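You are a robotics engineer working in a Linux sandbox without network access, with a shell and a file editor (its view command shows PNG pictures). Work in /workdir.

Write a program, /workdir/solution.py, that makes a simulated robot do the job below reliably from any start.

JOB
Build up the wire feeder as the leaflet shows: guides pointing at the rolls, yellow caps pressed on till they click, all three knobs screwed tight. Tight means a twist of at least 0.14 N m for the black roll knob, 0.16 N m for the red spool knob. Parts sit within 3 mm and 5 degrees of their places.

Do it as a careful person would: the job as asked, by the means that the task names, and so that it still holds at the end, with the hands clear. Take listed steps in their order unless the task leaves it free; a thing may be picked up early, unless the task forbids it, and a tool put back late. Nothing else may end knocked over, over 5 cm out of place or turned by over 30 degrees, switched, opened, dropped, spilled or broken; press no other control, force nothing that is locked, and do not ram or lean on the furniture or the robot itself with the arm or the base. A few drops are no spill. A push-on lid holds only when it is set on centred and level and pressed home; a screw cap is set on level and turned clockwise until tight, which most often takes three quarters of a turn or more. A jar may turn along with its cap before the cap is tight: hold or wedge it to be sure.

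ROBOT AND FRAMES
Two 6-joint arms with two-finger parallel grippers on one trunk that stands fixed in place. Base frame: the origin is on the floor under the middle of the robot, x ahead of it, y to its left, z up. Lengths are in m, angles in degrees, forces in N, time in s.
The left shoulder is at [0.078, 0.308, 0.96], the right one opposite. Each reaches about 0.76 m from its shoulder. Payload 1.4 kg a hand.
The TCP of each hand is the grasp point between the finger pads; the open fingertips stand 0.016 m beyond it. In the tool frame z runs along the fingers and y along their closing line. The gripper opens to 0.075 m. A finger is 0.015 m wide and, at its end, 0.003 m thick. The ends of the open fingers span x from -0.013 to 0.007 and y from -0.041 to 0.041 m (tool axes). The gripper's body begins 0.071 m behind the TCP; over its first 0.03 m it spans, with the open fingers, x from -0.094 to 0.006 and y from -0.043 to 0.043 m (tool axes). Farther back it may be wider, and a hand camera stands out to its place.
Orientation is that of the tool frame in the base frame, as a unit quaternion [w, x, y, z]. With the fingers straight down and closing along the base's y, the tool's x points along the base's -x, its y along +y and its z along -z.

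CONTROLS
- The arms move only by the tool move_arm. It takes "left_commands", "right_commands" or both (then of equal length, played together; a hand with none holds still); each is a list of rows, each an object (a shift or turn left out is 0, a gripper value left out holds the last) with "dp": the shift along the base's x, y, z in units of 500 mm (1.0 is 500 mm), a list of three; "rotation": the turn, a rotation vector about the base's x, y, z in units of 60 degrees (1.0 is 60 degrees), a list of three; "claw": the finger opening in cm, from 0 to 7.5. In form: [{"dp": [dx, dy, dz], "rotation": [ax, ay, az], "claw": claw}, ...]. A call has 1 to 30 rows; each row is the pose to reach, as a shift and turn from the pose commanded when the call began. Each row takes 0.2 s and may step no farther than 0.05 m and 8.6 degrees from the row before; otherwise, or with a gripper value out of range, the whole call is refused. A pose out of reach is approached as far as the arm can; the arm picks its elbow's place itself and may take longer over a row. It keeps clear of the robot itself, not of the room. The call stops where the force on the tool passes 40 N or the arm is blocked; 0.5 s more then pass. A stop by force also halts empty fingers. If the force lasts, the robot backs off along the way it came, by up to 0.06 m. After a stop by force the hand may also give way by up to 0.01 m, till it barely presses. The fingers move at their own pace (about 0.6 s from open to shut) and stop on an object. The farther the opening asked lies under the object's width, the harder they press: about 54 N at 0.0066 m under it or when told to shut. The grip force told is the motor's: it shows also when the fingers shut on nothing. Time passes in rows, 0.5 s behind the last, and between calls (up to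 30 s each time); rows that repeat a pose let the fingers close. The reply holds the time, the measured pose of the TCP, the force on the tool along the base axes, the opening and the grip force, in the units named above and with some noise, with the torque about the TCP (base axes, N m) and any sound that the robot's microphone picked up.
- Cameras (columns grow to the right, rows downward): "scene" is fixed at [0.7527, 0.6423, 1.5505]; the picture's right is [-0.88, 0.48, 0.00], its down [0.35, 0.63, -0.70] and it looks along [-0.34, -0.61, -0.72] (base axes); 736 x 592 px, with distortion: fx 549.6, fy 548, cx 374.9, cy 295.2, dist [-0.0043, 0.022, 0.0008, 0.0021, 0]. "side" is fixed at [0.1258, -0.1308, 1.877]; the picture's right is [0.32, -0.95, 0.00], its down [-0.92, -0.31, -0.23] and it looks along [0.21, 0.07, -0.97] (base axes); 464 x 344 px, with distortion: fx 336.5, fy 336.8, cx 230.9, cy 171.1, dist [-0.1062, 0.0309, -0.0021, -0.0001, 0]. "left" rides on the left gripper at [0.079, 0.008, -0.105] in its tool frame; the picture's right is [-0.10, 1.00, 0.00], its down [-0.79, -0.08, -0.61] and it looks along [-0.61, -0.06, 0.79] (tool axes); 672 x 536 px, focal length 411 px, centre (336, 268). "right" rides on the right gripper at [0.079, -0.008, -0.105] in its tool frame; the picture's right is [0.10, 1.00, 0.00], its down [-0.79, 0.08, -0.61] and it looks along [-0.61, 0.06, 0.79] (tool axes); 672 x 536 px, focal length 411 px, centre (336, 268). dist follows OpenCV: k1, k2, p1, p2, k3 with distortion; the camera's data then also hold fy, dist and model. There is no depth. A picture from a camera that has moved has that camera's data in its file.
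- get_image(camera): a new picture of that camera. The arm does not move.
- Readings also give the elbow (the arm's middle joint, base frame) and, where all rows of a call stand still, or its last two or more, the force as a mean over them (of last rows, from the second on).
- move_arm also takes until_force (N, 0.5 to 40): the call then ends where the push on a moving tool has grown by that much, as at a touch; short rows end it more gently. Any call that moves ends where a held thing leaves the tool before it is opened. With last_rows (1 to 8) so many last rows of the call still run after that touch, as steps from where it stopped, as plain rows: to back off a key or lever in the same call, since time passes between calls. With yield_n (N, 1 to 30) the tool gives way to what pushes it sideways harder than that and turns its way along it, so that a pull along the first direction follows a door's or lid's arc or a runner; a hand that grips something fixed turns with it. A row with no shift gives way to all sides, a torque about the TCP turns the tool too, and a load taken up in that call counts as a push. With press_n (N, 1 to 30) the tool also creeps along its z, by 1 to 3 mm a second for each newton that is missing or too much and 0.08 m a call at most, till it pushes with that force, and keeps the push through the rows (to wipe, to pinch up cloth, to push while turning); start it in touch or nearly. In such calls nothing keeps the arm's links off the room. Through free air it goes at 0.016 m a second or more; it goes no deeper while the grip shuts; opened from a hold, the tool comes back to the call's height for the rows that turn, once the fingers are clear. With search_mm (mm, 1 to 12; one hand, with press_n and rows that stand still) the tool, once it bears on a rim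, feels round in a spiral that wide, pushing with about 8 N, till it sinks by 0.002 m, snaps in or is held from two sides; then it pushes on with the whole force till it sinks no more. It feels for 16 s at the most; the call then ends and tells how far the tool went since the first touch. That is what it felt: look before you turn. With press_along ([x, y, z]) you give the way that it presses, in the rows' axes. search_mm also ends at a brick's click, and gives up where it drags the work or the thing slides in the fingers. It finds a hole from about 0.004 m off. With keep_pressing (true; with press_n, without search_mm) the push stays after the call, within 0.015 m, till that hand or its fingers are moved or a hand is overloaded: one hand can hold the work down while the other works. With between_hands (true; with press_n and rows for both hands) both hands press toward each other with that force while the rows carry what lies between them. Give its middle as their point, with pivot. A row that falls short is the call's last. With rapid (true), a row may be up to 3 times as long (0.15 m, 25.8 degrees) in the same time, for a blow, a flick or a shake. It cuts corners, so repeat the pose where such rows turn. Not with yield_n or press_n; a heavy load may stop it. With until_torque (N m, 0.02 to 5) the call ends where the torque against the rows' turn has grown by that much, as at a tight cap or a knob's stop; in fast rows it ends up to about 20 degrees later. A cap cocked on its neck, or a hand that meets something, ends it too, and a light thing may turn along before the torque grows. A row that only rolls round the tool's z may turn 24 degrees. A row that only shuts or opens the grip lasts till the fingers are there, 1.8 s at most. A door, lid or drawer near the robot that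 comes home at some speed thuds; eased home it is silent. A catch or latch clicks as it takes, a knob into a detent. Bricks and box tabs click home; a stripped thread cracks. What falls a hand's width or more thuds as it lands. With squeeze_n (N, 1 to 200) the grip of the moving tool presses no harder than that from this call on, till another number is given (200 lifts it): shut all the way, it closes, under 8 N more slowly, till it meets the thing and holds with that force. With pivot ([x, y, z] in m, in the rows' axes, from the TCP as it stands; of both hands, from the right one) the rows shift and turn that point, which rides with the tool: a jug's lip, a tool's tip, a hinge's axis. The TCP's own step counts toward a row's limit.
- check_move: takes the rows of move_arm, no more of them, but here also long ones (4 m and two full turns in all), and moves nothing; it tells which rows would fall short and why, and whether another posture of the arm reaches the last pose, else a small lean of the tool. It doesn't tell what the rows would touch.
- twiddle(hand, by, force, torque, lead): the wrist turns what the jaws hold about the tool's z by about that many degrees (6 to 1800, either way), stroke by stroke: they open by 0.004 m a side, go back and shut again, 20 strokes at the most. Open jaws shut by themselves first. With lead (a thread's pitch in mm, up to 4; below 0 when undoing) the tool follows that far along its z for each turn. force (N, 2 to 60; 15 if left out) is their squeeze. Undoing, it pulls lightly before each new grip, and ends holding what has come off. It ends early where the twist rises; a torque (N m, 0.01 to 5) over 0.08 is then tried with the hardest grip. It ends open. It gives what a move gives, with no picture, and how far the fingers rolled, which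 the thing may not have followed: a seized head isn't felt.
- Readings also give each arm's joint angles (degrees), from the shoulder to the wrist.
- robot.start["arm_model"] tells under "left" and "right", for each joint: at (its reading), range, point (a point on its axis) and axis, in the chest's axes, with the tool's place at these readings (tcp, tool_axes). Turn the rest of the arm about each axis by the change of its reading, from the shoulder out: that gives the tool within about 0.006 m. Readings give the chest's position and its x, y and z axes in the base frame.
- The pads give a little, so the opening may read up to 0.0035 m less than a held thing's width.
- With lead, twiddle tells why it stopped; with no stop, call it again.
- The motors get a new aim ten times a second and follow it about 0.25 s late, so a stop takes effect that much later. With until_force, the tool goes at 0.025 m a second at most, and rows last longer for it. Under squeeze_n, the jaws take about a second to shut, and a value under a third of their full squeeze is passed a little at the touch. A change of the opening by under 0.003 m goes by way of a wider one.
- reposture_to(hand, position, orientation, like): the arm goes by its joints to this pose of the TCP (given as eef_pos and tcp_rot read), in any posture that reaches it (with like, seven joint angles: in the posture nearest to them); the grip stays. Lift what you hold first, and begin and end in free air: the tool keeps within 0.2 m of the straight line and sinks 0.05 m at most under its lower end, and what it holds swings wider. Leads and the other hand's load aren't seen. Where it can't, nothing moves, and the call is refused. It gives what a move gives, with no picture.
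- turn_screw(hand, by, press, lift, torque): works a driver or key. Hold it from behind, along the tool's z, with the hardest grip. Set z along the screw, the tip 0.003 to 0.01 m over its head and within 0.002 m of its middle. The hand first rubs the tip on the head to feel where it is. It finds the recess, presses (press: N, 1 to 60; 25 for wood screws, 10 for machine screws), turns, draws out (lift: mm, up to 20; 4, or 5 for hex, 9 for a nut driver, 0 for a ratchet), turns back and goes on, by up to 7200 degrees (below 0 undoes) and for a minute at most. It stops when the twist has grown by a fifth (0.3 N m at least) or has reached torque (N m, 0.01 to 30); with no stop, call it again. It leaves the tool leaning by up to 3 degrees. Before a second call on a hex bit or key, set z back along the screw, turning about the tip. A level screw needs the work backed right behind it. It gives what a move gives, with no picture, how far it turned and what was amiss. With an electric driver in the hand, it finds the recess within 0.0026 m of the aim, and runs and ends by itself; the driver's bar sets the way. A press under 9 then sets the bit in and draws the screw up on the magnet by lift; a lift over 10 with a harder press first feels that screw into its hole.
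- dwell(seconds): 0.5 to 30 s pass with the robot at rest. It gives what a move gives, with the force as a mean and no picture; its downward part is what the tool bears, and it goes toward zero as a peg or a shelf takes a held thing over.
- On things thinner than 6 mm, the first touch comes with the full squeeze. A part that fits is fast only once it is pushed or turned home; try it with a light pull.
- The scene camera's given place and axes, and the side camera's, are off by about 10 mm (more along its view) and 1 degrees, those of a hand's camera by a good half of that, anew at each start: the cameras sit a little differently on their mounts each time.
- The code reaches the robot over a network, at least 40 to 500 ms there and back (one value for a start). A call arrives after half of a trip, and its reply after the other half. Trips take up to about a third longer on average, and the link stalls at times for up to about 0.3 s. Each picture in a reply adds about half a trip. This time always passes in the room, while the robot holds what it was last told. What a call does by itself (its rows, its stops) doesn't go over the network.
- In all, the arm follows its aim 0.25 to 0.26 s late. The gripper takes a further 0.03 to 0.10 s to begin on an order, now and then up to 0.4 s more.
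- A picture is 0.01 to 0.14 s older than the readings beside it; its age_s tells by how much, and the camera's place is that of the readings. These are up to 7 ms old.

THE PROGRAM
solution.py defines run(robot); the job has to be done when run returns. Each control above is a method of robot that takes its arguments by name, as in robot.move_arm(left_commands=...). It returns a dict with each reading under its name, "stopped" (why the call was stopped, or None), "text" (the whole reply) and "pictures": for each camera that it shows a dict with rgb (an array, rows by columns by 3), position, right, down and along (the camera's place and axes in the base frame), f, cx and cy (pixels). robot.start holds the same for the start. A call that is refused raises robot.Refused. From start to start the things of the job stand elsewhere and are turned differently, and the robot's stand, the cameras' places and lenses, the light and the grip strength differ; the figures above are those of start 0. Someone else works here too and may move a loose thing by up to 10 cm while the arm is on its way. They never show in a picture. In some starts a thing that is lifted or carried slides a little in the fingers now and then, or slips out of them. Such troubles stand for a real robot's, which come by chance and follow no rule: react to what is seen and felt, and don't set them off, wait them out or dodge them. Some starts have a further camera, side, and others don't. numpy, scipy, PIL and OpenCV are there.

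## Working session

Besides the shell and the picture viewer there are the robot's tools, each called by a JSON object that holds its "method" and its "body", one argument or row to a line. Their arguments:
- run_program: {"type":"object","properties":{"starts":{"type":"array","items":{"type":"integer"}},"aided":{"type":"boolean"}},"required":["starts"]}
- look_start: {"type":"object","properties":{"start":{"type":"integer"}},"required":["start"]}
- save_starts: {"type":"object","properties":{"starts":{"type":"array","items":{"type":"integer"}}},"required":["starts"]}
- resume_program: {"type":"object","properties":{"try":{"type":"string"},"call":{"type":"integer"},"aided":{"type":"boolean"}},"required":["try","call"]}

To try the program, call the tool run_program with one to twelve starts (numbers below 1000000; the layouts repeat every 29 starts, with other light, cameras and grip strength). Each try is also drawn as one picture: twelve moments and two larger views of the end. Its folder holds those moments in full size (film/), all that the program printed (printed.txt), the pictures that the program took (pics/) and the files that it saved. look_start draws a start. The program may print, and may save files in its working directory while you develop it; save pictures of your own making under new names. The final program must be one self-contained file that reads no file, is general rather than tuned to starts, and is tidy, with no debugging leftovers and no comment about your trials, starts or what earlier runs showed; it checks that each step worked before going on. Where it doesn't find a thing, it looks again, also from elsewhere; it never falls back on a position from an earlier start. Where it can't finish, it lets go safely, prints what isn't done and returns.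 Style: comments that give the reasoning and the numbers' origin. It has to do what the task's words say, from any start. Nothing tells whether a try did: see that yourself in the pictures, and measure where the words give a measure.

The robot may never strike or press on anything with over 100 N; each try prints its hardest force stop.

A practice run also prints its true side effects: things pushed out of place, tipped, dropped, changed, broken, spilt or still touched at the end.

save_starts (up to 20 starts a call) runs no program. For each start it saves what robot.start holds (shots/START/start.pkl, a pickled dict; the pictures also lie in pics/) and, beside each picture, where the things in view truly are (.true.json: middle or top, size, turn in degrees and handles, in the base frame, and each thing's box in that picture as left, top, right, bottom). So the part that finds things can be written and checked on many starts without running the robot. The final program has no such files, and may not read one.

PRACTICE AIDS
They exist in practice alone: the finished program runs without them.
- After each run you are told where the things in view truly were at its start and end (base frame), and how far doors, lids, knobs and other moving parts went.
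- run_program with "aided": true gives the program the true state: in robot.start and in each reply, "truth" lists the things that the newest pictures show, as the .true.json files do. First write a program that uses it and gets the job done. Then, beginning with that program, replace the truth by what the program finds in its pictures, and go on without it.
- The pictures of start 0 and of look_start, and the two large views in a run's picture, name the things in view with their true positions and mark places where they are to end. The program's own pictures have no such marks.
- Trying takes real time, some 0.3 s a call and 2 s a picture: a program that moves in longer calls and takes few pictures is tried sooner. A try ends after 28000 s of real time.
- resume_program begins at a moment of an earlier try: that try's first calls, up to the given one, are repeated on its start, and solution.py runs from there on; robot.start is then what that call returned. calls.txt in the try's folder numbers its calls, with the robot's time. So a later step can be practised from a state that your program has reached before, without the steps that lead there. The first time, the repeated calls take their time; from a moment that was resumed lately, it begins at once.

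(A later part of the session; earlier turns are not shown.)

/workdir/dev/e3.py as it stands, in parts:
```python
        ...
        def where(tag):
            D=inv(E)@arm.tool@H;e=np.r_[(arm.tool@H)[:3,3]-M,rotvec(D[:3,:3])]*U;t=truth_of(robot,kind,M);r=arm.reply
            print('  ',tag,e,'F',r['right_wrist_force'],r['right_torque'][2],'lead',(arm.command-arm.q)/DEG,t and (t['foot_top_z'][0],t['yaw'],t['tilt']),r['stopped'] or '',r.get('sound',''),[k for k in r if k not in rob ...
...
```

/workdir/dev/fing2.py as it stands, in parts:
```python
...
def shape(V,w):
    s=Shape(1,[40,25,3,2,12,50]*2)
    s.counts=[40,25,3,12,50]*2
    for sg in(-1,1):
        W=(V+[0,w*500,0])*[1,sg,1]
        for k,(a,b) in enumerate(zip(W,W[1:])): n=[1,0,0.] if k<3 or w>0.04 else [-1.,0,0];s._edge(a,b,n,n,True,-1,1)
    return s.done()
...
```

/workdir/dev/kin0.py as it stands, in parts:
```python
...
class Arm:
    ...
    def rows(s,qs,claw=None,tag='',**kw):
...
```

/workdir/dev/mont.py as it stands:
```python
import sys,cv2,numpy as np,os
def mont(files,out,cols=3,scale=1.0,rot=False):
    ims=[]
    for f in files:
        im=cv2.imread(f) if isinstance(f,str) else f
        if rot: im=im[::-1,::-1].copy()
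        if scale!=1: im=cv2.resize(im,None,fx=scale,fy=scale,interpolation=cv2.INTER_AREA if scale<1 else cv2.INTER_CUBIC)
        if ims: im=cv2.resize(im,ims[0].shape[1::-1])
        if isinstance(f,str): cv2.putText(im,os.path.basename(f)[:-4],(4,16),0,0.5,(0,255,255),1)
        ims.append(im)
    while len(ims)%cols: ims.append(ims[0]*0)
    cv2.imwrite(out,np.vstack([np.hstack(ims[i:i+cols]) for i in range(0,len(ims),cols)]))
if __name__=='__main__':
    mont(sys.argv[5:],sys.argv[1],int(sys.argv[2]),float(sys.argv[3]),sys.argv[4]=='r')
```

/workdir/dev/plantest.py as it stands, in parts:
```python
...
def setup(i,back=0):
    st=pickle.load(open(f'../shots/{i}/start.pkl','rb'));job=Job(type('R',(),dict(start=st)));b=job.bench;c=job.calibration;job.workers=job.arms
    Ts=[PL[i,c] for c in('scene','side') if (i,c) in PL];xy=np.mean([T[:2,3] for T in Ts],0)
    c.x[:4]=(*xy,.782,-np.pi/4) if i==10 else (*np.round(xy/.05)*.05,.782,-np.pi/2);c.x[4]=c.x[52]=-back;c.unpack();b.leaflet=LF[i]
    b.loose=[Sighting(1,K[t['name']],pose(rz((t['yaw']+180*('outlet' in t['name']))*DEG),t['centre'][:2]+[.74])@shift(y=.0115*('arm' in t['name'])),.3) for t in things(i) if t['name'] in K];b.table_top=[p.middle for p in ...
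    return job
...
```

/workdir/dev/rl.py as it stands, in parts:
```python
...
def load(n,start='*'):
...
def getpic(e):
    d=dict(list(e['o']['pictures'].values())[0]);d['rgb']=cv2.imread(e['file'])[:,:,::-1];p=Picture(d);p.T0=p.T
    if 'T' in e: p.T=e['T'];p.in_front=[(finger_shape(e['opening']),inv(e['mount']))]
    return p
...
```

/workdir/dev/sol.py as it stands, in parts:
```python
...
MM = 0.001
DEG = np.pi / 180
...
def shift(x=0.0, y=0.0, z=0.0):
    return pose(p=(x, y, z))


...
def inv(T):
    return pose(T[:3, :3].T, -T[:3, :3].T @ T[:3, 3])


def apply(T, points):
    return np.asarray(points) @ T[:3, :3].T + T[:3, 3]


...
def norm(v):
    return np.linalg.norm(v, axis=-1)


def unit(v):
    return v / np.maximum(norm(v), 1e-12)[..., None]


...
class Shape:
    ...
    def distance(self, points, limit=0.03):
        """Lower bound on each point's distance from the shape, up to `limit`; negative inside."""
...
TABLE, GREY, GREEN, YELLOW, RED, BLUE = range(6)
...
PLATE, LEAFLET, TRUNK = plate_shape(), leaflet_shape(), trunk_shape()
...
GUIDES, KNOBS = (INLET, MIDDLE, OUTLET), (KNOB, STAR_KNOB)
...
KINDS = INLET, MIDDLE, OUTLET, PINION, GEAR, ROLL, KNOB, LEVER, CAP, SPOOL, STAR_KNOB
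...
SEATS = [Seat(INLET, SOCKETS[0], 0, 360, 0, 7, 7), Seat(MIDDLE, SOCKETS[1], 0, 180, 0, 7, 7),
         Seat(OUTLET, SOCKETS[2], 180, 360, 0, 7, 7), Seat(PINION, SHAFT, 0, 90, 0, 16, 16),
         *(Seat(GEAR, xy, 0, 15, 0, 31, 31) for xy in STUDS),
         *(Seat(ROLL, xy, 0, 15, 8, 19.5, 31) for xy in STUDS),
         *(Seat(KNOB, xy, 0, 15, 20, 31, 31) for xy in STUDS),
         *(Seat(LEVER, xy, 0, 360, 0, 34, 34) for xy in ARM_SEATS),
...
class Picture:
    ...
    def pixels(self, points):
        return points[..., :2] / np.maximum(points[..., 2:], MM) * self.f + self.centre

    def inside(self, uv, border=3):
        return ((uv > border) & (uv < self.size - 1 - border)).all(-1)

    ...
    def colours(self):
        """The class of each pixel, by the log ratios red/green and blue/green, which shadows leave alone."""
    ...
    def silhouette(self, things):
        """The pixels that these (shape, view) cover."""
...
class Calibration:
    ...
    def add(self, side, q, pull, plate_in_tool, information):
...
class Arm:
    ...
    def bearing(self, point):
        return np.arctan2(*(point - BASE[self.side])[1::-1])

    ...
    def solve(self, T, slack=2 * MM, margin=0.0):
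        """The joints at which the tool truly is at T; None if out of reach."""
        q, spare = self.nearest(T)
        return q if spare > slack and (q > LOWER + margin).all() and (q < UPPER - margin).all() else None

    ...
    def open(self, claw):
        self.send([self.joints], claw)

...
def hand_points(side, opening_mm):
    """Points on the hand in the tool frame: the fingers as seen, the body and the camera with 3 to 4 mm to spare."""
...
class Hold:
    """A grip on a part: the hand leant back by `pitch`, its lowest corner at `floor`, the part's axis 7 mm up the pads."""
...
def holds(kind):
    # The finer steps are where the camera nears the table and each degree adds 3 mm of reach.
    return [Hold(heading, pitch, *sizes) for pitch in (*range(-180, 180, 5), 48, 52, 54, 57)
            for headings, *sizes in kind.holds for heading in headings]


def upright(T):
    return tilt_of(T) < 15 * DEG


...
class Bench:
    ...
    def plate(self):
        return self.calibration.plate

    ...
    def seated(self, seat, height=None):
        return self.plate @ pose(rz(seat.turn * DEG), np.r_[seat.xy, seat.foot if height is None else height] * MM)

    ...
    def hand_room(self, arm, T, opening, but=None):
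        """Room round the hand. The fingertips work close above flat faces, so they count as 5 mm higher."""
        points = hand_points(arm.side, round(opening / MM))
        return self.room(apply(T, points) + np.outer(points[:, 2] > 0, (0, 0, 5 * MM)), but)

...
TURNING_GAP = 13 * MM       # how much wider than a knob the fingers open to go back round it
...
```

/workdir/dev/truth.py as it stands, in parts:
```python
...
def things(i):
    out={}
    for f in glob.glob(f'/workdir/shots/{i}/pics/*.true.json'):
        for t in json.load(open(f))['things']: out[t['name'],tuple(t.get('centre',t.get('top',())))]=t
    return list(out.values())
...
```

```bash
cd /workdir/dev; cat > g1.py <<'E'
from rl import *
from scipy.optimize import minimize
R=sum((pickle.load(open(f'/workdir/runs/020_start{s}/res.pkl','rb')) for s in(0,10)),[])
import re,collections
print(collections.Counter(re.sub(r'[-\d.]+(?= m| deg|,|\])','#',r[3])[:200] for r in R).most_common(12))
R=[r for r in R if 'row 1' not in r[3] and ('body' in r[3] or 'every' in r[3])]
bad=np.array(['body' in r[3] for r in R]);d=np.array([r[2] for r in R]);Ts=np.array([r[0] for r in R]);Q=np.array([r[1] for r in R])
for a in range(0,70,5):
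    m=(d>=a*MM)&(d<(a+5)*MM);print(a,m.sum(),bad[m].mean().round(2), 'q3<60',bad[m&(Q[:,2]<60*DEG)].mean().round(2))
pickle.dump((Ts,Q,d,bad),open('g1.pkl','wb'))
E
python g1.py
```

```text
[('every row is in reach', 1729), ("left hand would fall short: row 2 (row 2: the arm would meet the robot's body; short by # m and # degrees; no clear posture reaches the last pose from here; it does with the tool turned by [#, #, #] d", 149), ("left hand would fall short: row 2 (row 2: the arm would meet the robot's body; short by # m and # degrees; no clear posture reaches the last pose from here)", 67), ('left hand would fall short: row 1 (row 1: joint 4 at its end (1 is at the shoulder); short by # m and # degrees; another posture of the arm reaches the last pose)', 27), ('left hand would fall short: row #, 2 (row 1: joint 4 at its end (1 is at the shoulder); short by # m and # degrees; another posture of the arm reaches the last pose)', 24), ('left hand would fall short: row #, 2 (row 1: joint 4 at its end (1 is at the shoulder); short by # m and # degrees; no clear posture reaches the last pose from here)', 3), ('left hand would fall short: row #, 2 (row 1: joint 4 at its end (1 is at the shoulder); short by # m and # degrees; no clear posture reaches the last pose from here; it does with the tool turned by [#', 1)]
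0 114 0.47 q3<60 0.44
5 143 0.36 q3<60 0.28
10 141 0.31 q3<60 0.28
15 146 0.21 q3<60 0.17
20 162 0.15 q3<60 0.13
25 146 0.08 q3<60 0.06
30 138 0.0 q3<60 0.0
35 127 0.0 q3<60 0.0
40 144 0.0 q3<60 0.0
45 145 0.0 q3<60 0.0
50 137 0.0 q3<60 0.0
55 138 0.0 q3<60 0.0
60 130 0.0 q3<60 0.0
65 134 0.0 q3<60 0.0
```

```bash
cd /workdir/dev; cat > g2.py <<'E'
from rl import *
from scipy.optimize import minimize
Ts,Q,d,bad=pickle.load(open('g1.pkl','rb'))
def boxd(p,lo=np.array([-60,-400,823]),hi=np.array([160,400,893])):
    e=np.maximum(lo-p,p-hi);return norm(np.maximum(e,0))+np.minimum(e.max(-1),0)
def marg(x):
    S=x.reshape(-1,4);p=np.einsum('nij,kj->nki',Ts[:,:3,:3],S[:,:3])+Ts[:,None,:3,3]*1e3
    return (boxd(p)-S[:,3]).min(1)
def loss(x,s): m=marg(x);return np.logaddexp(0,np.where(bad,m,-m)/s).sum()
rg=np.random.default_rng(0)
for K in(1,2,3,4):
    best=None
    for t in range(6):
        x=np.c_[rg.uniform(-70,20,K),rg.normal(0,8,K),rg.uniform(-150,0,K),np.full(K,45)].ravel()
        for s in(4,1): x=minimize(loss,x,args=(s,),method='BFGS',options=dict(maxiter=120)).x
        if best is None or loss(x,1)<loss(best,1): best=x
    print(K,loss(best,1),((marg(best)<0)!=bad).sum());print(best.reshape(-1,4).round(0))
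E
timeout 550 python g2.py
```

```text
1 2544.3443562413195 191
[[ -8.   2. -86.  71.]]
2 1831.2326272804069 198
[[  73.    6. -147.   36.]
 [ -19.    1.  -64.   69.]]
3 1692.8087638766578 188
[[ -10.    4.  -68.   65.]
 [ -52.  -49.  -94.   28.]
 [  72.    5. -150.   36.]]
4 1399.0866384675678 186
[[  68.    9. -136.   40.]
 [  31.  -52.  -51.    7.]
 [ -35.    1. -106.   71.]
 [   4.   20.  -12.   31.]]
```

```bash
cd /workdir/dev; cat plot.py | head -30; python -c "import matplotlib; print(matplotlib.__version__)"; cat > g3.py <<'E'
from rl import *
Ts,Q,d,bad=pickle.load(open('g1.pkl','rb'))
hp=hand_points('left',42);im=np.full((640,1500,3),255,np.uint8)
for T,b,dd in zip(Ts,bad,d):
    if dd>.02 and not b: continue
    p=apply(T,hp);i=TRUNK.distance(p,.1).argmin();c=(0,0,255) if b else (255,120,0)
    x,y,z=p[i]*1e3;cv2.circle(im,(int(x*1.8+130),int((470-y)*1.8)),2,c,-1)
    x,y,z=hp[i]*1e3+np.random.normal(0,3,3);cv2.circle(im,(int(x*2+850),int(z*2+500)),2,c,-1);cv2.circle(im,(int(y*2+1300),int(z*2+500)),2,c,-1)
cv2.imwrite('/workdir/v/p.png',im)
E
python g3.py
```

```text
import numpy as np,cv2
def plot(panels,out,w=900,h=170):
    ims=[]
    for name,series in panels:
        im=np.full((h,w,3),255,np.uint8);lo=min(np.min(s) for s in series);hi=max(np.max(s) for s in series)+1e-9
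        if lo<0<hi: y=int(h-8-(0-lo)/(hi-lo)*(h-16));cv2.line(im,(0,y),(w,y),(200,200,200))
        for s,c in zip(series,[(200,0,0),(0,0,220),(0,150,0),(0,0,0)]):
            p=np.c_[np.linspace(5,w-5,len(s)),h-8-(np.array(s)-lo)/(hi-lo)*(h-16)].astype(np.int32);cv2.polylines(im,[p],False,c,1,cv2.LINE_AA)
            for x in p:cv2.circle(im,tuple(x.tolist()),1,c,-1)
        cv2.putText(im,f'{name} [{lo:.2f},{hi:.2f}]',(5,14),0,.45,(0,0,0));im[-1]=0;ims.append(im)
    cv2.imwrite(out,np.vstack(ims))Traceback (most recent call last):
  File "<string>", line 1, in <module>
    import matplotlib; print(matplotlib.__version__)
    ^^^^^^^^^^^^^^^^^
ModuleNotFoundError: No module named 'matplotlib'
```

View /workdir/v/p.png

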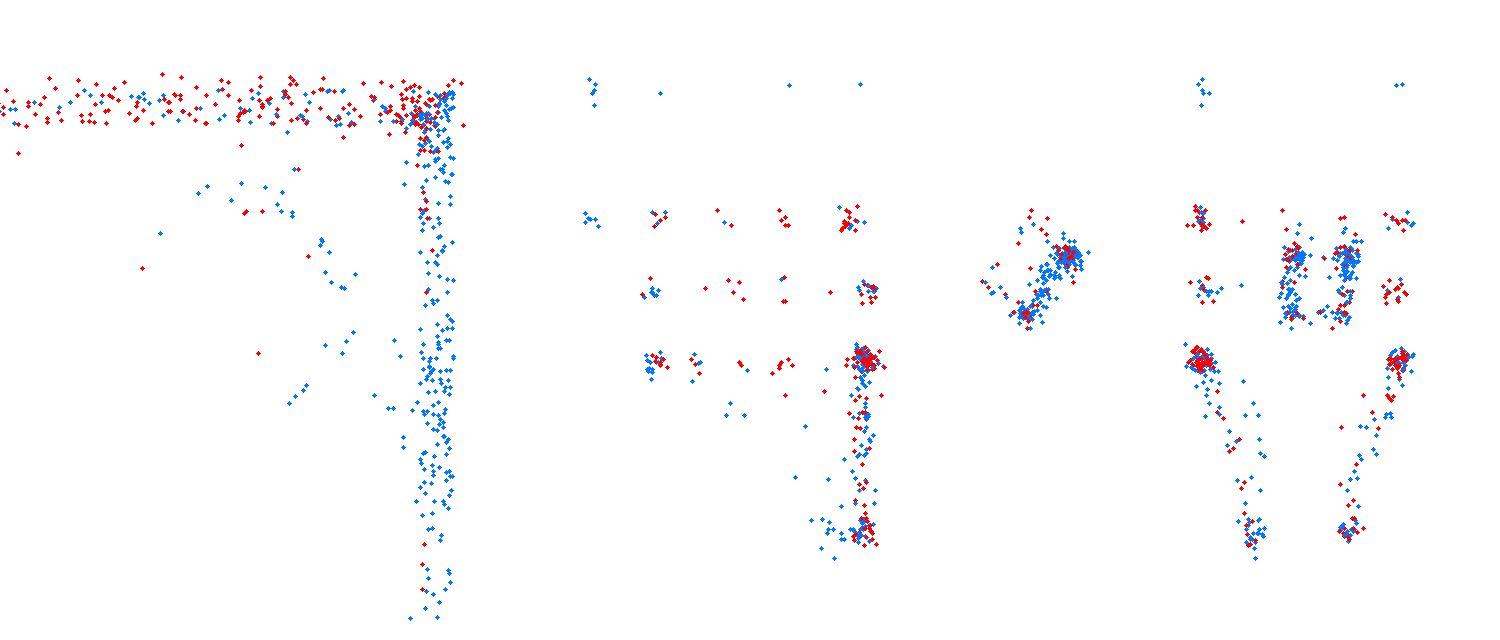

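```bash
cd /workdir/dev; cat > g4.py <<'E'
from rl import *
Ts,Q,d,bad=pickle.load(open('g1.pkl','rb'))
hp=hand_points('left',42);P=np.array([apply(T,hp) for T in Ts])*1e3
for X,Y,z0,z1 in itertools.product((155,160,165),(415,420,425,430),(815,823),(893,900)):
    e=np.maximum(np.array([-60,-Y,z0])-P,P-np.array([X,Y,z1])).max(-1).min(1)<1.5
    print(X,Y,z0,z1,'missed',(bad&~e).sum(),'false',(e&~bad).sum())
E
python g4.py | sort -k6n | head -30
```

```text
165 430 815 900 missed 12 false 210
165 430 815 893 missed 14 false 178
160 430 815 900 missed 20 false 157
165 430 823 900 missed 20 false 210
165 430 823 893 missed 22 false 177
160 430 815 893 missed 24 false 122
155 430 815 900 missed 25 false 133
165 425 815 900 missed 27 false 170
155 430 815 893 missed 29 false 108
160 430 823 900 missed 30 false 156
165 425 815 893 missed 30 false 134
160 430 823 893 missed 35 false 121
155 430 823 900 missed 36 false 133
160 425 815 900 missed 36 false 115
165 425 823 900 missed 37 false 170
155 430 823 893 missed 40 false 108
160 425 815 893 missed 40 false 81
165 425 823 893 missed 40 false 133
155 425 815 900 missed 43 false 94
165 420 815 900 missed 47 false 137
155 425 815 893 missed 48 false 68
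160 425 823 900 missed 49 false 114
165 420 815 893 missed 51 false 106
160 425 823 893 missed 54 false 80
155 425 823 900 missed 56 false 94
165 420 823 900 missed 57 false 137
160 420 815 900 missed 59 false 87
155 425 823 893 missed 61 false 68
165 420 823 893 missed 61 false 105
160 420 815 893 missed 64 false 55
```

```bash
cd /workdir/dev; cat > fs.py <<'E'
from rl import *
import sys
K={k.name:k for k in KINDS};rows=[]
for d in sorted(glob.glob(f'/workdir/runs/{int(sys.argv[1]):03d}_start*')):
    st=d.split('start')[-1];L,P=load(sys.argv[1],st)
    for k,e in enumerate(P):
        ns=[x for x in e['notes'] if x['tag']=='seen']
        if not ns or 'T' not in e or k<7 or k==18: continue
        p=getpic(e)
        for x in ns:
            kind=K[x['part']];m=apply(x['P'],kind.middle);ts=[t for t in e['o']['truth'] if t['name']==kind.name]
            err=min([norm(np.array(t['centre'])-m) for t in ts],default=1);v=inv(p.T)@x['P'];uv=p.pixels(apply(v,kind.shape.corners))
            out=p.silhouette([(kind.shape,v)]);band=int(12*MM*p.f/v[2,3])+2;ar=(cv2.dilate(out,np.ones((2*band+1,)*2))>cv2.dilate(out,np.ones((7,7))))&(p.silhouette(p.in_front)==0)
            rows.append((int(st),k,kind.name,err/MM,x['score'],norm(v[:3,3]),np.degrees(np.arcsin(unit(p.T[:3,3]-m)[2])),p.inside(uv,1).all(),(p.colours[ar]==TABLE).mean() if ar.any() else -1,upright(x['P']),m.round(2)))
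pickle.dump(rows,open('fs.pkl','wb'))
print(len(rows))
for r in rows:
    if r[3]>22: print(r[0],r[1],r[2],f'err {r[3]:.0f} sc {r[4]:.2f} range {r[5]:.2f} el {r[6]:.0f} in {r[7]} tab {r[8]:.2f} up {r[9]}',r[10])
g=[r for r in rows if r[3]<=22]
for i,n in((4,'score'),(5,'range'),(6,'el'),(8,'tab')): print(n,np.percentile([r[i] for r in g],[1,2,5,10,50,90,99]))
print('inside',np.mean([r[7] for r in g]))
E
python fs.py 19
```

```text
826
10 25 black roll knob err 41 sc 0.65 range 0.36 el 8 in True tab 0.91 up True [0.08 0.5  0.75]
10 25 green middle guide err 35 sc 0.67 range 0.37 el 7 in True tab 0.40 up True [0.17 0.54 0.75]
10 25 yellow pivot cap err 43 sc 0.68 range 0.50 el 6 in True tab 0.76 up True [0.05 0.65 0.74]
10 26 steel feed roll err 163 sc 0.56 range 0.36 el 9 in False tab 0.35 up True [0.64 0.11 0.74]
10 39 white inlet guide err 213 sc 0.57 range 0.16 el 35 in False tab 0.97 up True [0.6  0.29 0.75]
10 60 red pressure arm err 27 sc 0.55 range 0.29 el 5 in True tab 0.46 up True [0.62 0.1  0.75]
10 60 steel feed roll err 200 sc 0.79 range 0.35 el 6 in True tab 0.12 up True [0.67 0.09 0.74]
10 132 black roll knob err 260 sc 0.57 range 0.45 el 54 in False tab 0.95 up False [-0.11  0.61  0.75]
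11 21 black roll knob err 462 sc 0.74 range 1.04 el 17 in True tab 0.00 up True [0.47 0.87 0.75]
13 9 steel feed roll err 197 sc 0.56 range 0.65 el 29 in True tab 0.96 up True [ 0.44 -0.43  0.74]
13 45 yellow pivot cap err 24 sc 0.55 range 0.53 el 5 in True tab 0.69 up True [ 0.37 -0.49  0.75]
15 12 white inlet guide err 555 sc 0.58 range 0.45 el 44 in False tab 0.02 up True [0.21 0.79 0.75]
2 90 yellow pivot cap err 25 sc 0.66 range 0.49 el 6 in True tab 0.78 up True [ 0.43 -0.38  0.75]
20 85 yellow pivot cap err 38 sc 0.55 range 0.74 el 7 in True tab 0.87 up True [0.49 0.34 0.75]
20 169 white inlet guide err 603 sc 0.51 range 0.70 el 16 in True tab 0.01 up True [ 0.32 -0.54  0.75]
22 24 white inlet guide err 1090 sc 0.57 range 0.46 el 45 in False tab 0.01 up True [ 0.21 -0.81  0.75]
23 24 white inlet guide err 860 sc 0.63 range 0.44 el 45 in False tab 0.01 up True [ 0.24 -0.8   0.75]
23 64 yellow pivot cap err 40 sc 0.60 range 0.69 el 5 in True tab 0.57 up True [ 0.42 -0.64  0.75]
23 155 white inlet guide err 656 sc 0.63 range 0.80 el 27 in True tab 0.93 up True [0.89 0.47 0.75]
27 40 steel feed roll err 447 sc 0.55 range 0.70 el 11 in True tab 0.41 up True [0.38 0.62 0.74]
27 90 white inlet guide err 585 sc 0.57 range 0.81 el 27 in True tab 0.88 up True [0.9  0.38 0.75]
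4 46 blue wire spool err 519 sc 0.51 range 0.82 el 8 in False tab 0.42 up True [0.51 0.78 0.76]
7 24 black roll knob err 437 sc 0.58 range 0.40 el 52 in False tab 0.49 up True [ 0.25 -0.73  0.75]
score [0.54 0.58 0.62 0.67 0.83 0.9  0.94]
range [0.14 0.15 0.15 0.16 0.32 0.51 0.66]
el [13.14 14.34 18.8  24.37 45.29 59.84 69.91]
tab [0.62 0.66 0.78 0.88 1.   1.   1.  ]
inside 0.8580323785803238
```

```bash
cd /workdir/dev; cat plantest.py; grep -h " turning " ../runs/019_start*/out.txt | awk '{print $5,$6,$7}' | tr '\n' ';'; for s in 2 4 7 11 13 15 17 20 22 23 27; do echo; echo -n "$s: "; grep -c " turned " ../runs/019_start$s/out.txt | tr '\n' ' '; grep -E "^[a-z]" ../runs/019_start$s/out.txt | cut -c1-70 | tr '\n' '|'; done
```

```text
from rl import *; from truth import things
import time,sys
PL=pickle.load(open('PL.pkl','rb'));LF=pickle.load(open('LF.pkl','rb'));K={k.name:k for k in KINDS}
def setup(i,back=0):
    st=pickle.load(open(f'../shots/{i}/start.pkl','rb'));job=Job(type('R',(),dict(start=st)));b=job.bench;c=job.calibration;job.workers=job.arms
    Ts=[PL[i,c] for c in('scene','side') if (i,c) in PL];xy=np.mean([T[:2,3] for T in Ts],0)
    c.x[:4]=(*xy,.782,-np.pi/4) if i==10 else (*np.round(xy/.05)*.05,.782,-np.pi/2);c.x[4]=c.x[52]=-back;c.unpack();b.leaflet=LF[i]
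    b.loose=[Sighting(1,K[t['name']],pose(rz((t['yaw']+180*('outlet' in t['name']))*DEG),t['centre'][:2]+[.74])@shift(y=.0115*('arm' in t['name'])),.3) for t in things(i) if t['name'] in K];b.table_top=[p.middle for p in b.loose]
    return job
if __name__=='__main__':
  for i in map(int,sys.argv[2:]):
    job=setup(i,float(sys.argv[1])*MM);b=job.bench;o=[];t=time.time()
    for seat in SEATS:
        s='';W=b.ways_home(job.arms,seat)
        for k in range(5):
            m=W and b.plan(job.arms,seat.kind,W,0)
            if not m:s+='NONE:'+seat.kind.name+'*'*(not W);break
            s+=f'{m.arm.side[0]}'+(f'{m.hold.pitch}' if m.way!=NEARER else f'RAKE{180-tilt_of(m.hold)/DEG:.0f}/{norm((m.goal-m.part.T)[:3,3])*1e3:.0f}/{(norm((apply(m.hold,FINGERTIP)-BASE[m.arm.side])[:2])-norm((m.part.middle-BASE[m.arm.side])[:2]))*1e3:.0f}');b.loose.remove(m.part)
            if m.way==HOME:s+=f'({m.cost:.1f})'*int(m.cost>3.5);break
            s+='>';b.loose.append(Sighting(1,seat.kind,m.goal,.3))
        if seat.kind in KNOBS:
            try:a,r=job.turning_plan(seat);s+=f'[{a.side[0]}{r[0].pitch}:{7*len(r)-7}]'
            except Setback:s+='[NOTURN]'
        b.fitted.append(seat);o.append(s)
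    print(i,*o,f'{time.time()-t:.0f}s',flush=True)
left 29 10;left 29 10;left 29 10;left 29 10;right 29 10;right 29 10;left 23 30;left 23 30;left 23 30;left 21 25;right 29 10;right 29 10;left 29 10;right 29 10;right 29 10;left 18 30;left 21 20;left 22 20;left 22 20;right 21 25;left 23 25;left 23 25;left 19 35;right 23 15;right 23 15;right 23 15;left 29 10;right 29 10;left 29 10;right 29 10;right 29 10;right 29 10;right 21 30;right 29 10;left 19 30;left 19 30;right 29 10;right 29 10;right 25 15;
2: 53 black roll knob: the fingers did not close on the part|black roll knob: the fingers do not get round the part|red spool knob: the fingers do not get round the part|fitted 16 real 2445 cpu 159|
4: 81 red pressure arm: the part is not found within reach|red spool knob: the fingers did not close on the part|fitted 16 real 2449 cpu 157|
7: 71 red spool knob: the part does not find its seat|fitted 16 real 2658 cpu 209|
11: 44 fitted 16 real 2111 cpu 149|
13: 87 red spool knob: the fingers did not close on the part|red spool knob: the fingers did not close on the part|red spool knob: the fingers did not close on the part|fitted 16 real 2663 cpu 189|
15: 34 fitted 16 real 1989 cpu 152|
17: 48 grey drive gear: the part is not found within reach|fitted 16 real 2219 cpu 150|
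20: 61 black roll knob: the fingers did not close on the part|black roll knob: the fingers do not get round the part|red pressure arm: the part is not found within reach|red pressure arm: the part is not found within reach|red pressure arm: the part is not found within reach|red pressure arm: the part is not found within reach|red pressure arm: the part is not found within reach|red pressure arm: the part is not found within reach|red pressure arm: the part is not found within reach|red pressure arm: the part is not found within reach|fitted 11 real 2721 cpu 218|
22: 34 grey drive gear: the part has left the fingers|blue wire spool: the part has left the fingers|fitted 16 real 2344 cpu 167|
23: 28 red pressure arm: the part is not found within reach|red pressure arm: the part is not found within reach|red pressure arm: the part is not found within reach|red pressure arm: the part is not found within reach|red pressure arm: the part is not found within reach|red pressure arm: the part is not found within reach|red pressure arm: the part is not found within reach|red pressure arm: the part is not found within reach|fitted 11 real 2407 cpu 254|
27: 20 black roll knob: the part is not found within reach|black roll knob: the part is not found within reach|black roll knob: the part is not found within reach|black roll knob: the part is not found within reach|black roll knob: the part is not found within reach|black roll knob: the part is not found within reach|black roll knob: the part is not found within reach|black roll knob: the part is not found within reach|fitted 9 real 2090 cpu 277|
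```

```bash
cd /workdir/dev; python - <<'E'
from rl import *
K={k.name:k for k in KINDS}
for d in sorted(glob.glob('/workdir/runs/019_start*')):
    st=d.split('start')[-1];L,P=load(19,st);tr=L[0]['o']['truth']
    for k in(6,18):
        for x in P[k]['notes']:
            if x['tag']=='seen':
                kind=K[x['part']];m=apply(x['P'],kind.middle);err=min([norm(np.array(t['centre'])-m) for t in tr if t['name']==kind.name],default=1)
                if err>.022:
                    o=[]
                    for j in range(k-5,k+1):
                        p=getpic(P[j]);v=inv(p.T)@x['P'];uv=p.pixels(apply(v,kind.middle))
                        if p.inside(uv,-20) and v[2,3]>0: o.append((j,uv.round(),round(norm(v[:3,3]),2),round(np.degrees(np.arcsin(unit(p.T[:3,3]-m)[2])))))
                    print(st,k,kind.name,m.round(2),round(err*1e3),round(x['score'],2),o)
E
```

```text
10 6 yellow pivot cap [0.67 0.21 0.75] 214 0.52 [(1, array([412., 237.]), np.float64(0.57), 21), (2, array([527., 372.]), np.float64(0.41), 43), (3, array([172., 182.]), np.float64(0.53), 30), (5, array([ 78., 250.]), np.float64(0.43), 28), (6, array([94., 70.]), np.float64(0.45), 26)]
11 18 white inlet guide [0.49 0.82 0.75] 623 0.63 [(16, array([641., 378.]), np.float64(1.0), 16), (18, array([280., 318.]), np.float64(1.1), 11)]
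15 6 yellow pivot cap [ 0.09 -0.12  0.75] 519 0.55 [(1, array([ 23., 347.]), np.float64(0.6), 21)]
20 6 yellow pivot cap [ 0.14 -0.11  0.75] 453 0.52 [(1, array([  0., 355.]), np.float64(0.58), 21)]
22 18 white inlet guide [0.29 0.08 0.75] 214 0.51 [(15, array([641.,  -8.]), np.float64(0.35), 55), (16, array([659.,  17.]), np.float64(0.32), 43), (17, array([589., 375.]), np.float64(0.36), 47), (18, array([540., 270.]), np.float64(0.45), 27)]
22 18 black roll knob [0.47 0.78 0.75] 280 0.52 [(16, array([670., 319.]), np.float64(0.98), 13), (18, array([307., 333.]), np.float64(1.07), 11)]
27 6 yellow pivot cap [ 0.17 -0.31  0.75] 325 0.52 [(1, array([105., 350.]), np.float64(0.66), 19)]
4 6 black roll knob [ 0.59 -0.81  0.75] 386 0.67 [(1, array([387., 330.]), np.float64(1.08), 11), (2, array([225., 471.]), np.float64(1.0), 16), (3, array([ 28., 338.]), np.float64(1.0), 12), (4, array([ 10., 400.]), np.float64(0.97), 17)]
```

```bash
cd /workdir/dev; cat > tp.py <<'E'
from plantest import *
done=set()
for i in range(29):
    job=setup(i,0);b=job.bench;key=tuple((b.plate[:2,3]*100).round())
    if key in done: print(i,key,'same');continue
    done.add(key);b.loose=[];o=''
    for n,seat in enumerate(SEATS):
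        if seat.kind not in KNOBS: continue
        b.fitted=SEATS[:n];o+=' |'
        for slack in(7,16,22):
            best=(-99,'-',0,0)
            for arm,pitch in itertools.product(job.arms,range(10,61,5)):
                place=shift(*b.seated(seat)[:3,3]);circle=[Hold(arm.bearing(place[:3,3])/DEG+t,pitch,seat.kind.holds[0][1],10) for t in range(98,-99,-7)]
                for fine,run in itertools.groupby(circle,lambda h:arm.solve(place@h.T,slack*MM,5*DEG) is not None and b.hand_room(arm,place@h.T,h.width+TURNING_GAP)>4*MM):
                    run=list(run)
                    if fine and len(run)>3: best=max(best,(len(run)-pitch/4,arm.side[0],pitch,len(run)))
            o+=f' {best[1]}{best[2]}:{best[3]}'
    print(i,*map(int,key),o,flush=True)
E
timeout 560 python tp.py | grep -v same
```

```text
0 50 -5  | r10:29 r10:29 r10:29 | r10:29 r10:29 r10:29 | l25:23 l30:21 l25:19
1 45 -5  | r10:29 r10:29 r10:29 | r10:29 r10:29 r10:29 | l10:29 l10:29 l10:29
2 55 5  | l25:21 l25:19 l30:19 | r30:23 r30:21 r35:21 | l30:21 l35:21 l30:19
3 45 -10  | r10:29 r10:29 r10:29 | r10:29 r10:29 r10:29 | l10:29 l20:23 l25:23
4 55 0  | r30:21 r30:19 r35:19 | r10:29 r15:25 r20:23 | l30:19 l35:19 l40:19
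6 45 10  | l10:29 l10:29 l10:29 | r10:29 r10:29 r10:29 | l10:29 l10:29 l10:29
8 50 5  | l10:29 l10:29 l10:29 | r10:29 r10:29 r10:29 | l10:29 l10:29 l10:29
10 45 35  | l10:29 l10:29 l10:29 | l10:29 l10:29 l10:29 | l10:29 l10:29 l10:29
11 45 5  | r10:29 r10:29 r10:29 | r10:29 r10:29 r10:29 | l10:29 l10:29 l10:29
15 50 0  | r10:29 r10:29 r10:29 | r10:29 r10:29 r10:29 | l10:29 l15:25 l20:23
17 50 -10  | r10:29 r10:29 r10:29 | r10:29 r10:29 r10:29 | l30:19 l35:19 l40:19
19 50 10  | l10:29 l10:29 l10:29 | r10:29 l10:29 l15:23 | l10:29 l10:29 l10:29
23 55 -10  | r10:29 r10:29 r10:29 | r10:29 r10:29 r10:29 | l45:17 l50:17 l45:15
28 55 10  | l10:29 l20:23 l25:23 | l35:21 l35:19 l35:19 | l25:23 l25:21 l30:21
```

```bash
cd /workdir; grep -n -B4 -E "has left the fingers|not seen in the hand|thud" runs/01[3-9]*/out.txt runs/01[1-4]*/printed.txt 2>/dev/null | grep -E "left the|not seen|thud| shut | move " | cut -c1-190 | head -70
```

```text
runs/015_start11/out.txt-121-425s c165 p46 shut 20.90 22.00 [0.8 0.4 0.8 -0.0 0.0 -0.3]
runs/015_start11/out.txt:122:grey drive gear: the part has left the fingers
runs/017_start10/out.txt-353-1070s c429 p102 shut 24.50 26.00 [-6.6 -0.6 -5.1 0.3 -0.4 -0.2]
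runs/017_start10/out.txt:354:1085s c435 p102 !! move_arm  thud 
runs/019_start20/out.txt-537-1860s c1043 p94 shut 19.80 20.00 [-1.7 -0.2 0.8 -0.3 -0.2 0.5]
runs/019_start20/out.txt:538:1881s c1053 p94 !! move_arm  thud 
runs/019_start22/out.txt-73-467s c205 p39 shut 20.70 22.00 [0.1 -0.4 0.2 -0.1 0.2 0.5]
runs/019_start22/out.txt-74-470s c206 p39 !! move_arm stopped in row 9 (left hand): the held thing left the tool; the commanded pose is now the measured one None 
runs/019_start22/out.txt:75:grey drive gear: the part has left the fingers
runs/019_start22/out.txt-355-1838s c749 p89 shut 60.00 61.20 [-0.5 -0.3 -0.3 0.2 -0.1 0.3]
runs/019_start22/out.txt-356-1844s c752 p89 !! move_arm stopped in row 9 (left hand): the held thing left the tool; the commanded pose is now the measured one None 
runs/019_start22/out.txt:357:blue wire spool: the part has left the fingers
runs/019_start23/out.txt-339-1567s c752 p86 shut 19.80 20.00 [0.9 0.2 -0.8 -0.3 -0.6 -0.1]
runs/019_start23/out.txt:340:1582s c759 p86 !! move_arm  thud 
runs/019_start27/out.txt-251-1180s c557 p70 shut 24.30 26.00 [1.9 -0.3 0.8 0.1 0.2 0.1]
runs/019_start27/out.txt:252:1195s c564 p70 !! move_arm  thud 
```

```bash
cd /workdir/dev; cat truth.py; python - <<'E'
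from rl import *; from truth import things
K={k.name for k in KINDS}
print({t['name'] for i in range(29) for t in things(i)}-K)
from mont import mont
ims=[]
for i in range(29):
    f=glob.glob(f'../shots/{i}/pics/*scene.png')[0];im=cv2.imread(f);cv2.putText(im,str(i),(4,60),0,2,(0,255,255),4);ims.append(im)
mont(ims[:15],'/workdir/v/p.png',5,0.5)
E
grep -n -E "red spool knob" -A45 ../runs/019_start7/out.txt | grep -v -E "align|settle" | cut -c1-170 | head -50
```

```text
import json,glob,numpy as np,pickle
KIND={'white inlet guide':'white','green middle guide':'green','brass outlet guide':'brass','brass pinion':'pinion','grey drive gear':'gear','steel feed roll':'roll','red pressure arm':'arm','blue wire spool':'spool','black roll knob':'knob','yellow pivot cap':'cap','red spool knob':'nut'}
def things(i):
    out={}
    for f in glob.glob(f'/workdir/shots/{i}/pics/*.true.json'):
        for t in json.load(open(f))['things']: out[t['name'],tuple(t.get('centre',t.get('top',())))]=t
    return list(out.values())
def plate(i):
    D=pickle.load(open('/workdir/dev/plates.pkl','rb'));Ts=[D[i%29,c][1] for c in('scene','side','left','right') if D[i%29,c][0]>.5] or [np.array([[0,0,0,.5],[0,0,0,0]])]
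    return np.r_[np.mean([T[:2,3] for T in Ts],0),.78],np.radians(-45 if i%29==10 else -90)
set()
414:1796s c872 p102 move red spool knob right 2.13 H 30 35.00 [657.8 -393.7 749.8] [471.7 6.8 828.6]
415-1821s c880 p103 close 0 0.85 [1.7 1.2 2.4 -0.1 -0.2 0.3]
420-1829s c884 p103 shut 32.00 35.00 [0.1 0.3 -1.2 -1.2 0.0 0.3]
421-1843s c891 p104 held 0.85 [-1.1 0.3 -0.1 -0.7 0.6 -0.0]
423-1843s c891 p104 over [-1.8 -2.2 0.0 0.5 1.0 -0.2] F [-0.2 -0.9 1.9] tz 0.04 lead [0.4 1.2 1.3 -1.4 -0.6 -0.8] true z68 y-151 t2
424-1846s c892 p104 peck [1.3 1.1 -1.6 0.6 -0.2 0.4] F [-4.0 -2.5 2.3] tz 0.04 lead [0.1 2.1 -0.2 0.5 -0.6 0.1] true z57 y-150 t0 [0.0 0.0]
425-1848s c893 p104 peck [-0.3 3.2 1.7 0.7 -0.8 0.4] F [-4.5 -2.8 3.9] tz 0.00 lead [0.0 2.5 0.0 -0.0 -0.1 -0.0] true z61 y-150 t1 [-2.4 2.1]
426-1848s c894 p105 held 0.85 [0.0 -0.0 0.0 -0.2 -0.4 -0.1]
428-1848s c894 p105 rim 1.72 [-1.3 -1.5 1.7]
429-1851s c895 p105 peck [1.3 -0.0 0.3 0.3 0.4 -0.6] F [-3.0 -1.8 3.0] tz -0.02 lead [-0.1 2.2 0.1 0.1 0.3 0.0] true z61 y-150 t1 [0.0 0.0]
430-1854s c896 p105 peck [0.9 -0.5 0.2 0.4 0.3 -0.0] F [-4.6 -3.7 2.7] tz -0.03 lead [0.1 2.3 -0.0 0.1 -0.0 -0.0] true z61 y-150 t1 [-0.1 0.1]
431-1856s c897 p105 peck [0.6 0.9 0.1 0.5 0.1 0.2] F [-3.0 -2.6 5.0] tz -0.02 lead [-0.0 2.3 0.0 0.0 -0.2 0.0] true z61 y-150 t1 [0.2 0.1]
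432-1859s c898 p105 peck [0.9 -1.6 0.0 0.4 0.7 -0.3] F [-4.0 -2.2 3.9] tz 0.01 lead [0.0 2.3 0.0 0.2 0.2 -0.0] true z61 y-151 t1 [0.1 -0.6]
433-1862s c899 p105 peck [0.6 0.1 0.0 0.5 0.0 0.3] F [-2.7 -2.4 4.6] tz 0.01 lead [0.0 2.3 0.0 -0.1 -0.2 -0.0] true z61 y-150 t0 [0.8 0.5]
434-1864s c900 p105 peck [0.3 -0.9 0.1 0.5 0.4 -0.1] F [-3.8 -2.9 3.5] tz 0.02 lead [-0.0 2.3 0.0 0.0 0.1 -0.0] true z61 y-150 t1 [0.4 -0.7]
435-1867s c901 p105 peck [0.7 0.7 0.3 0.5 -0.1 0.2] F [-2.6 -1.1 4.4] tz 0.00 lead [0.0 2.3 -0.0 0.3 -0.1 0.0] true z61 y-150 t1 [-1.2 -0.3]
436-1869s c903 p106 held 0.86 [0.2 -0.0 -0.1 0.1 -0.2 0.1]
438-1869s c903 p106 over [0.3 -0.1 0.8 -0.2 0.1 0.0] F [0.6 0.7 -2.5] tz -0.01 lead [-0.0 -1.9 -1.1 0.6 -0.3 0.0] true z69 y-150 t0
439-1872s c904 p106 peck [1.6 1.2 -1.4 0.4 -0.4 0.3] F [-2.8 -1.5 2.6] tz 0.02 lead [0.0 2.1 -0.0 0.5 -0.5 -0.0] true z57 y-150 t0 [0.0 0.0]
440-1875s c905 p106 peck [-0.6 3.4 1.7 0.7 -0.9 0.3] F [-5.3 -2.9 3.5] tz -0.03 lead [-0.0 2.5 0.0 -0.1 0.0 0.0] true z61 y-150 t1 [-2.4 2.1]
441-1875s c906 p107 held 0.86 [0.0 -0.0 0.0 -0.2 -0.3 0.0]
443-1875s c906 p107 rim 1.71 [-1.3 -1.5 1.7]
444-1878s c907 p107 peck [-1.1 -0.5 0.1 0.8 0.3 -0.6] F [-2.6 -1.6 4.1] tz -0.02 lead [-0.0 2.3 0.1 -0.2 0.1 -0.0] true z61 y-150 t1 [0.0 0.0]
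445-1880s c908 p107 peck [0.2 0.7 0.3 0.6 0.0 0.1] F [-3.1 -1.6 3.4] tz 0.02 lead [-0.0 2.4 -0.0 0.0 0.0 0.0] true z61 y-150 t1 [-0.1 0.3]
446-1883s c909 p107 peck [0.2 -1.4 0.3 0.6 0.4 -0.3] F [-3.0 -3.6 2.8] tz 0.04 lead [0.0 2.3 0.0 0.2 0.1 -0.0] true z61 y-150 t1 [-0.6 -0.8]
447-1885s c910 p107 peck [-0.4 2.1 -0.1 0.7 -0.2 0.5] F [-4.0 -3.8 4.0] tz 0.03 lead [-0.1 2.3 0.1 -0.3 -0.0 0.0] true z61 y-150 t0 [0.4 1.5]
448-1888s c911 p107 peck [1.5 -0.6 0.2 0.3 0.1 -0.3] F [-4.3 -3.2 3.4] tz 0.01 lead [0.1 2.3 0.0 0.0 -0.0 -0.0] true z61 y-150 t1 [0.5 1.2]
449-1891s c912 p107 peck [-1.5 0.5 0.2 1.0 0.1 0.1] F [-2.8 -1.8 3.9] tz 0.03 lead [-0.1 2.3 0.0 -0.0 0.1 0.0] true z61 y-150 t1 [-1.0 -0.8]
450-1893s c913 p107 peck [-1.9 1.9 0.3 1.0 -0.4 0.2] F [-2.9 -2.2 4.3] tz -0.05 lead [0.0 2.3 -0.0 0.0 -0.1 0.0] true z61 y-150 t1 [-2.8 0.3]
451-1895s c915 p108 held 0.85 [0.1 0.0 -0.0 0.1 -0.1 0.1]
453-1895s c915 p108 over [-1.3 -0.9 -0.6 0.3 -0.0 -0.0] F [1.4 1.1 -2.5] tz 0.07 lead [0.1 -2.0 -1.1 0.4 -0.5 -0.8] true z67 y-150 t0
454-1898s c916 p108 peck [1.7 1.6 -1.7 0.4 -0.6 0.2] F [-4.7 -3.1 2.9] tz -0.04 lead [-0.0 2.0 -0.0 0.5 -0.3 0.1] true z57 y-150 t0 [0.0 0.0]
455-1901s c917 p108 peck [1.6 1.2 -1.6 0.4 -0.6 0.0] F [-3.7 -2.7 3.2] tz 0.02 lead [0.0 2.0 -0.0 0.5 0.4 -0.0] true z57 y-150 t0 [-2.4 2.1]
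456-1903s c918 p108 peck [-0.5 3.4 1.6 0.7 -1.1 0.4] F [-3.4 -2.4 3.3] tz -0.01 lead [-0.0 2.5 0.0 -0.1 -0.1 -0.1] true z61 y-150 t1 [-2.4 2.1]
457-1903s c919 p109 held 0.86 [0.0 -0.1 -0.0 -0.3 -0.3 0.0]
459-1903s c919 p109 rim 1.54 [-1.2 -1.4 1.5]
--
467:red spool knob: the part does not find its seat
468-1957s c935 p110 close 0 0.87 [3.2 3.9 1.0 -0.1 -0.3 0.1]
469:1957s c935 p110 move red spool knob left 0.95 H 20 35.00 [317.0 -45.2 749.4] [471.7 6.8 828.6]
470-1979s c943 p111 close 0 0.84 [-1.6 1.1 -0.0 -0.1 0.4 -0.0]
473-1984s c945 p111 shut 32.00 35.00 [-0.5 0.8 -0.4 0.0 -0.1 -0.2]
474-1996s c951 p112 held 0.83 [0.5 1.0 -0.5 0.6 -0.3 -0.1]
476-1996s c951 p112 over [-1.2 -3.7 -0.3 0.7 0.4 -0.3] F [6.4 -4.9 1.2] tz -0.04 lead [0.4 -2.1 0.9 -1.0 0.5 0.4] true z69 y-120 t0
477-1998s c953 p113 held 0.85 [-0.0 0.0 -0.0 0.1 -0.0 0.1]
479-1998s c953 p113 over [-0.5 -2.5 -1.5 0.3 0.3 -0.4] F [7.2 -5.8 -0.4] tz 0.03 lead [0.4 -2.3 0.9 -0.8 1.0 -0.6] true z68 y-120 t0
480-2000s c954 p113 peck [-1.2 -0.5 -1.7 1.2 -0.1 0.2] F [-3.2 2.2 2.0] tz 0.00 lead [-0.0 2.1 0.1 -0.2 0.3 0.0] true z57 y-120 t0 [0.0 0.0]
481-2003s c955 p113 peck [-1.5 2.0 1.5 1.1 -1.0 0.3] F [-7.5 5.8 3.4] tz -0.03 lead [0.1 2.5 0.1 -0.2 0.0 -0.0] true z61 y-120 t1 [0.9 3.1]
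482-2003s c956 p114 held 0.88 [-0.1 -0.1 0.0 -0.2 0.5 -0.0]
484-2003s c956 p114 rim 1.60 [-1.3 0.4 1.6]
```

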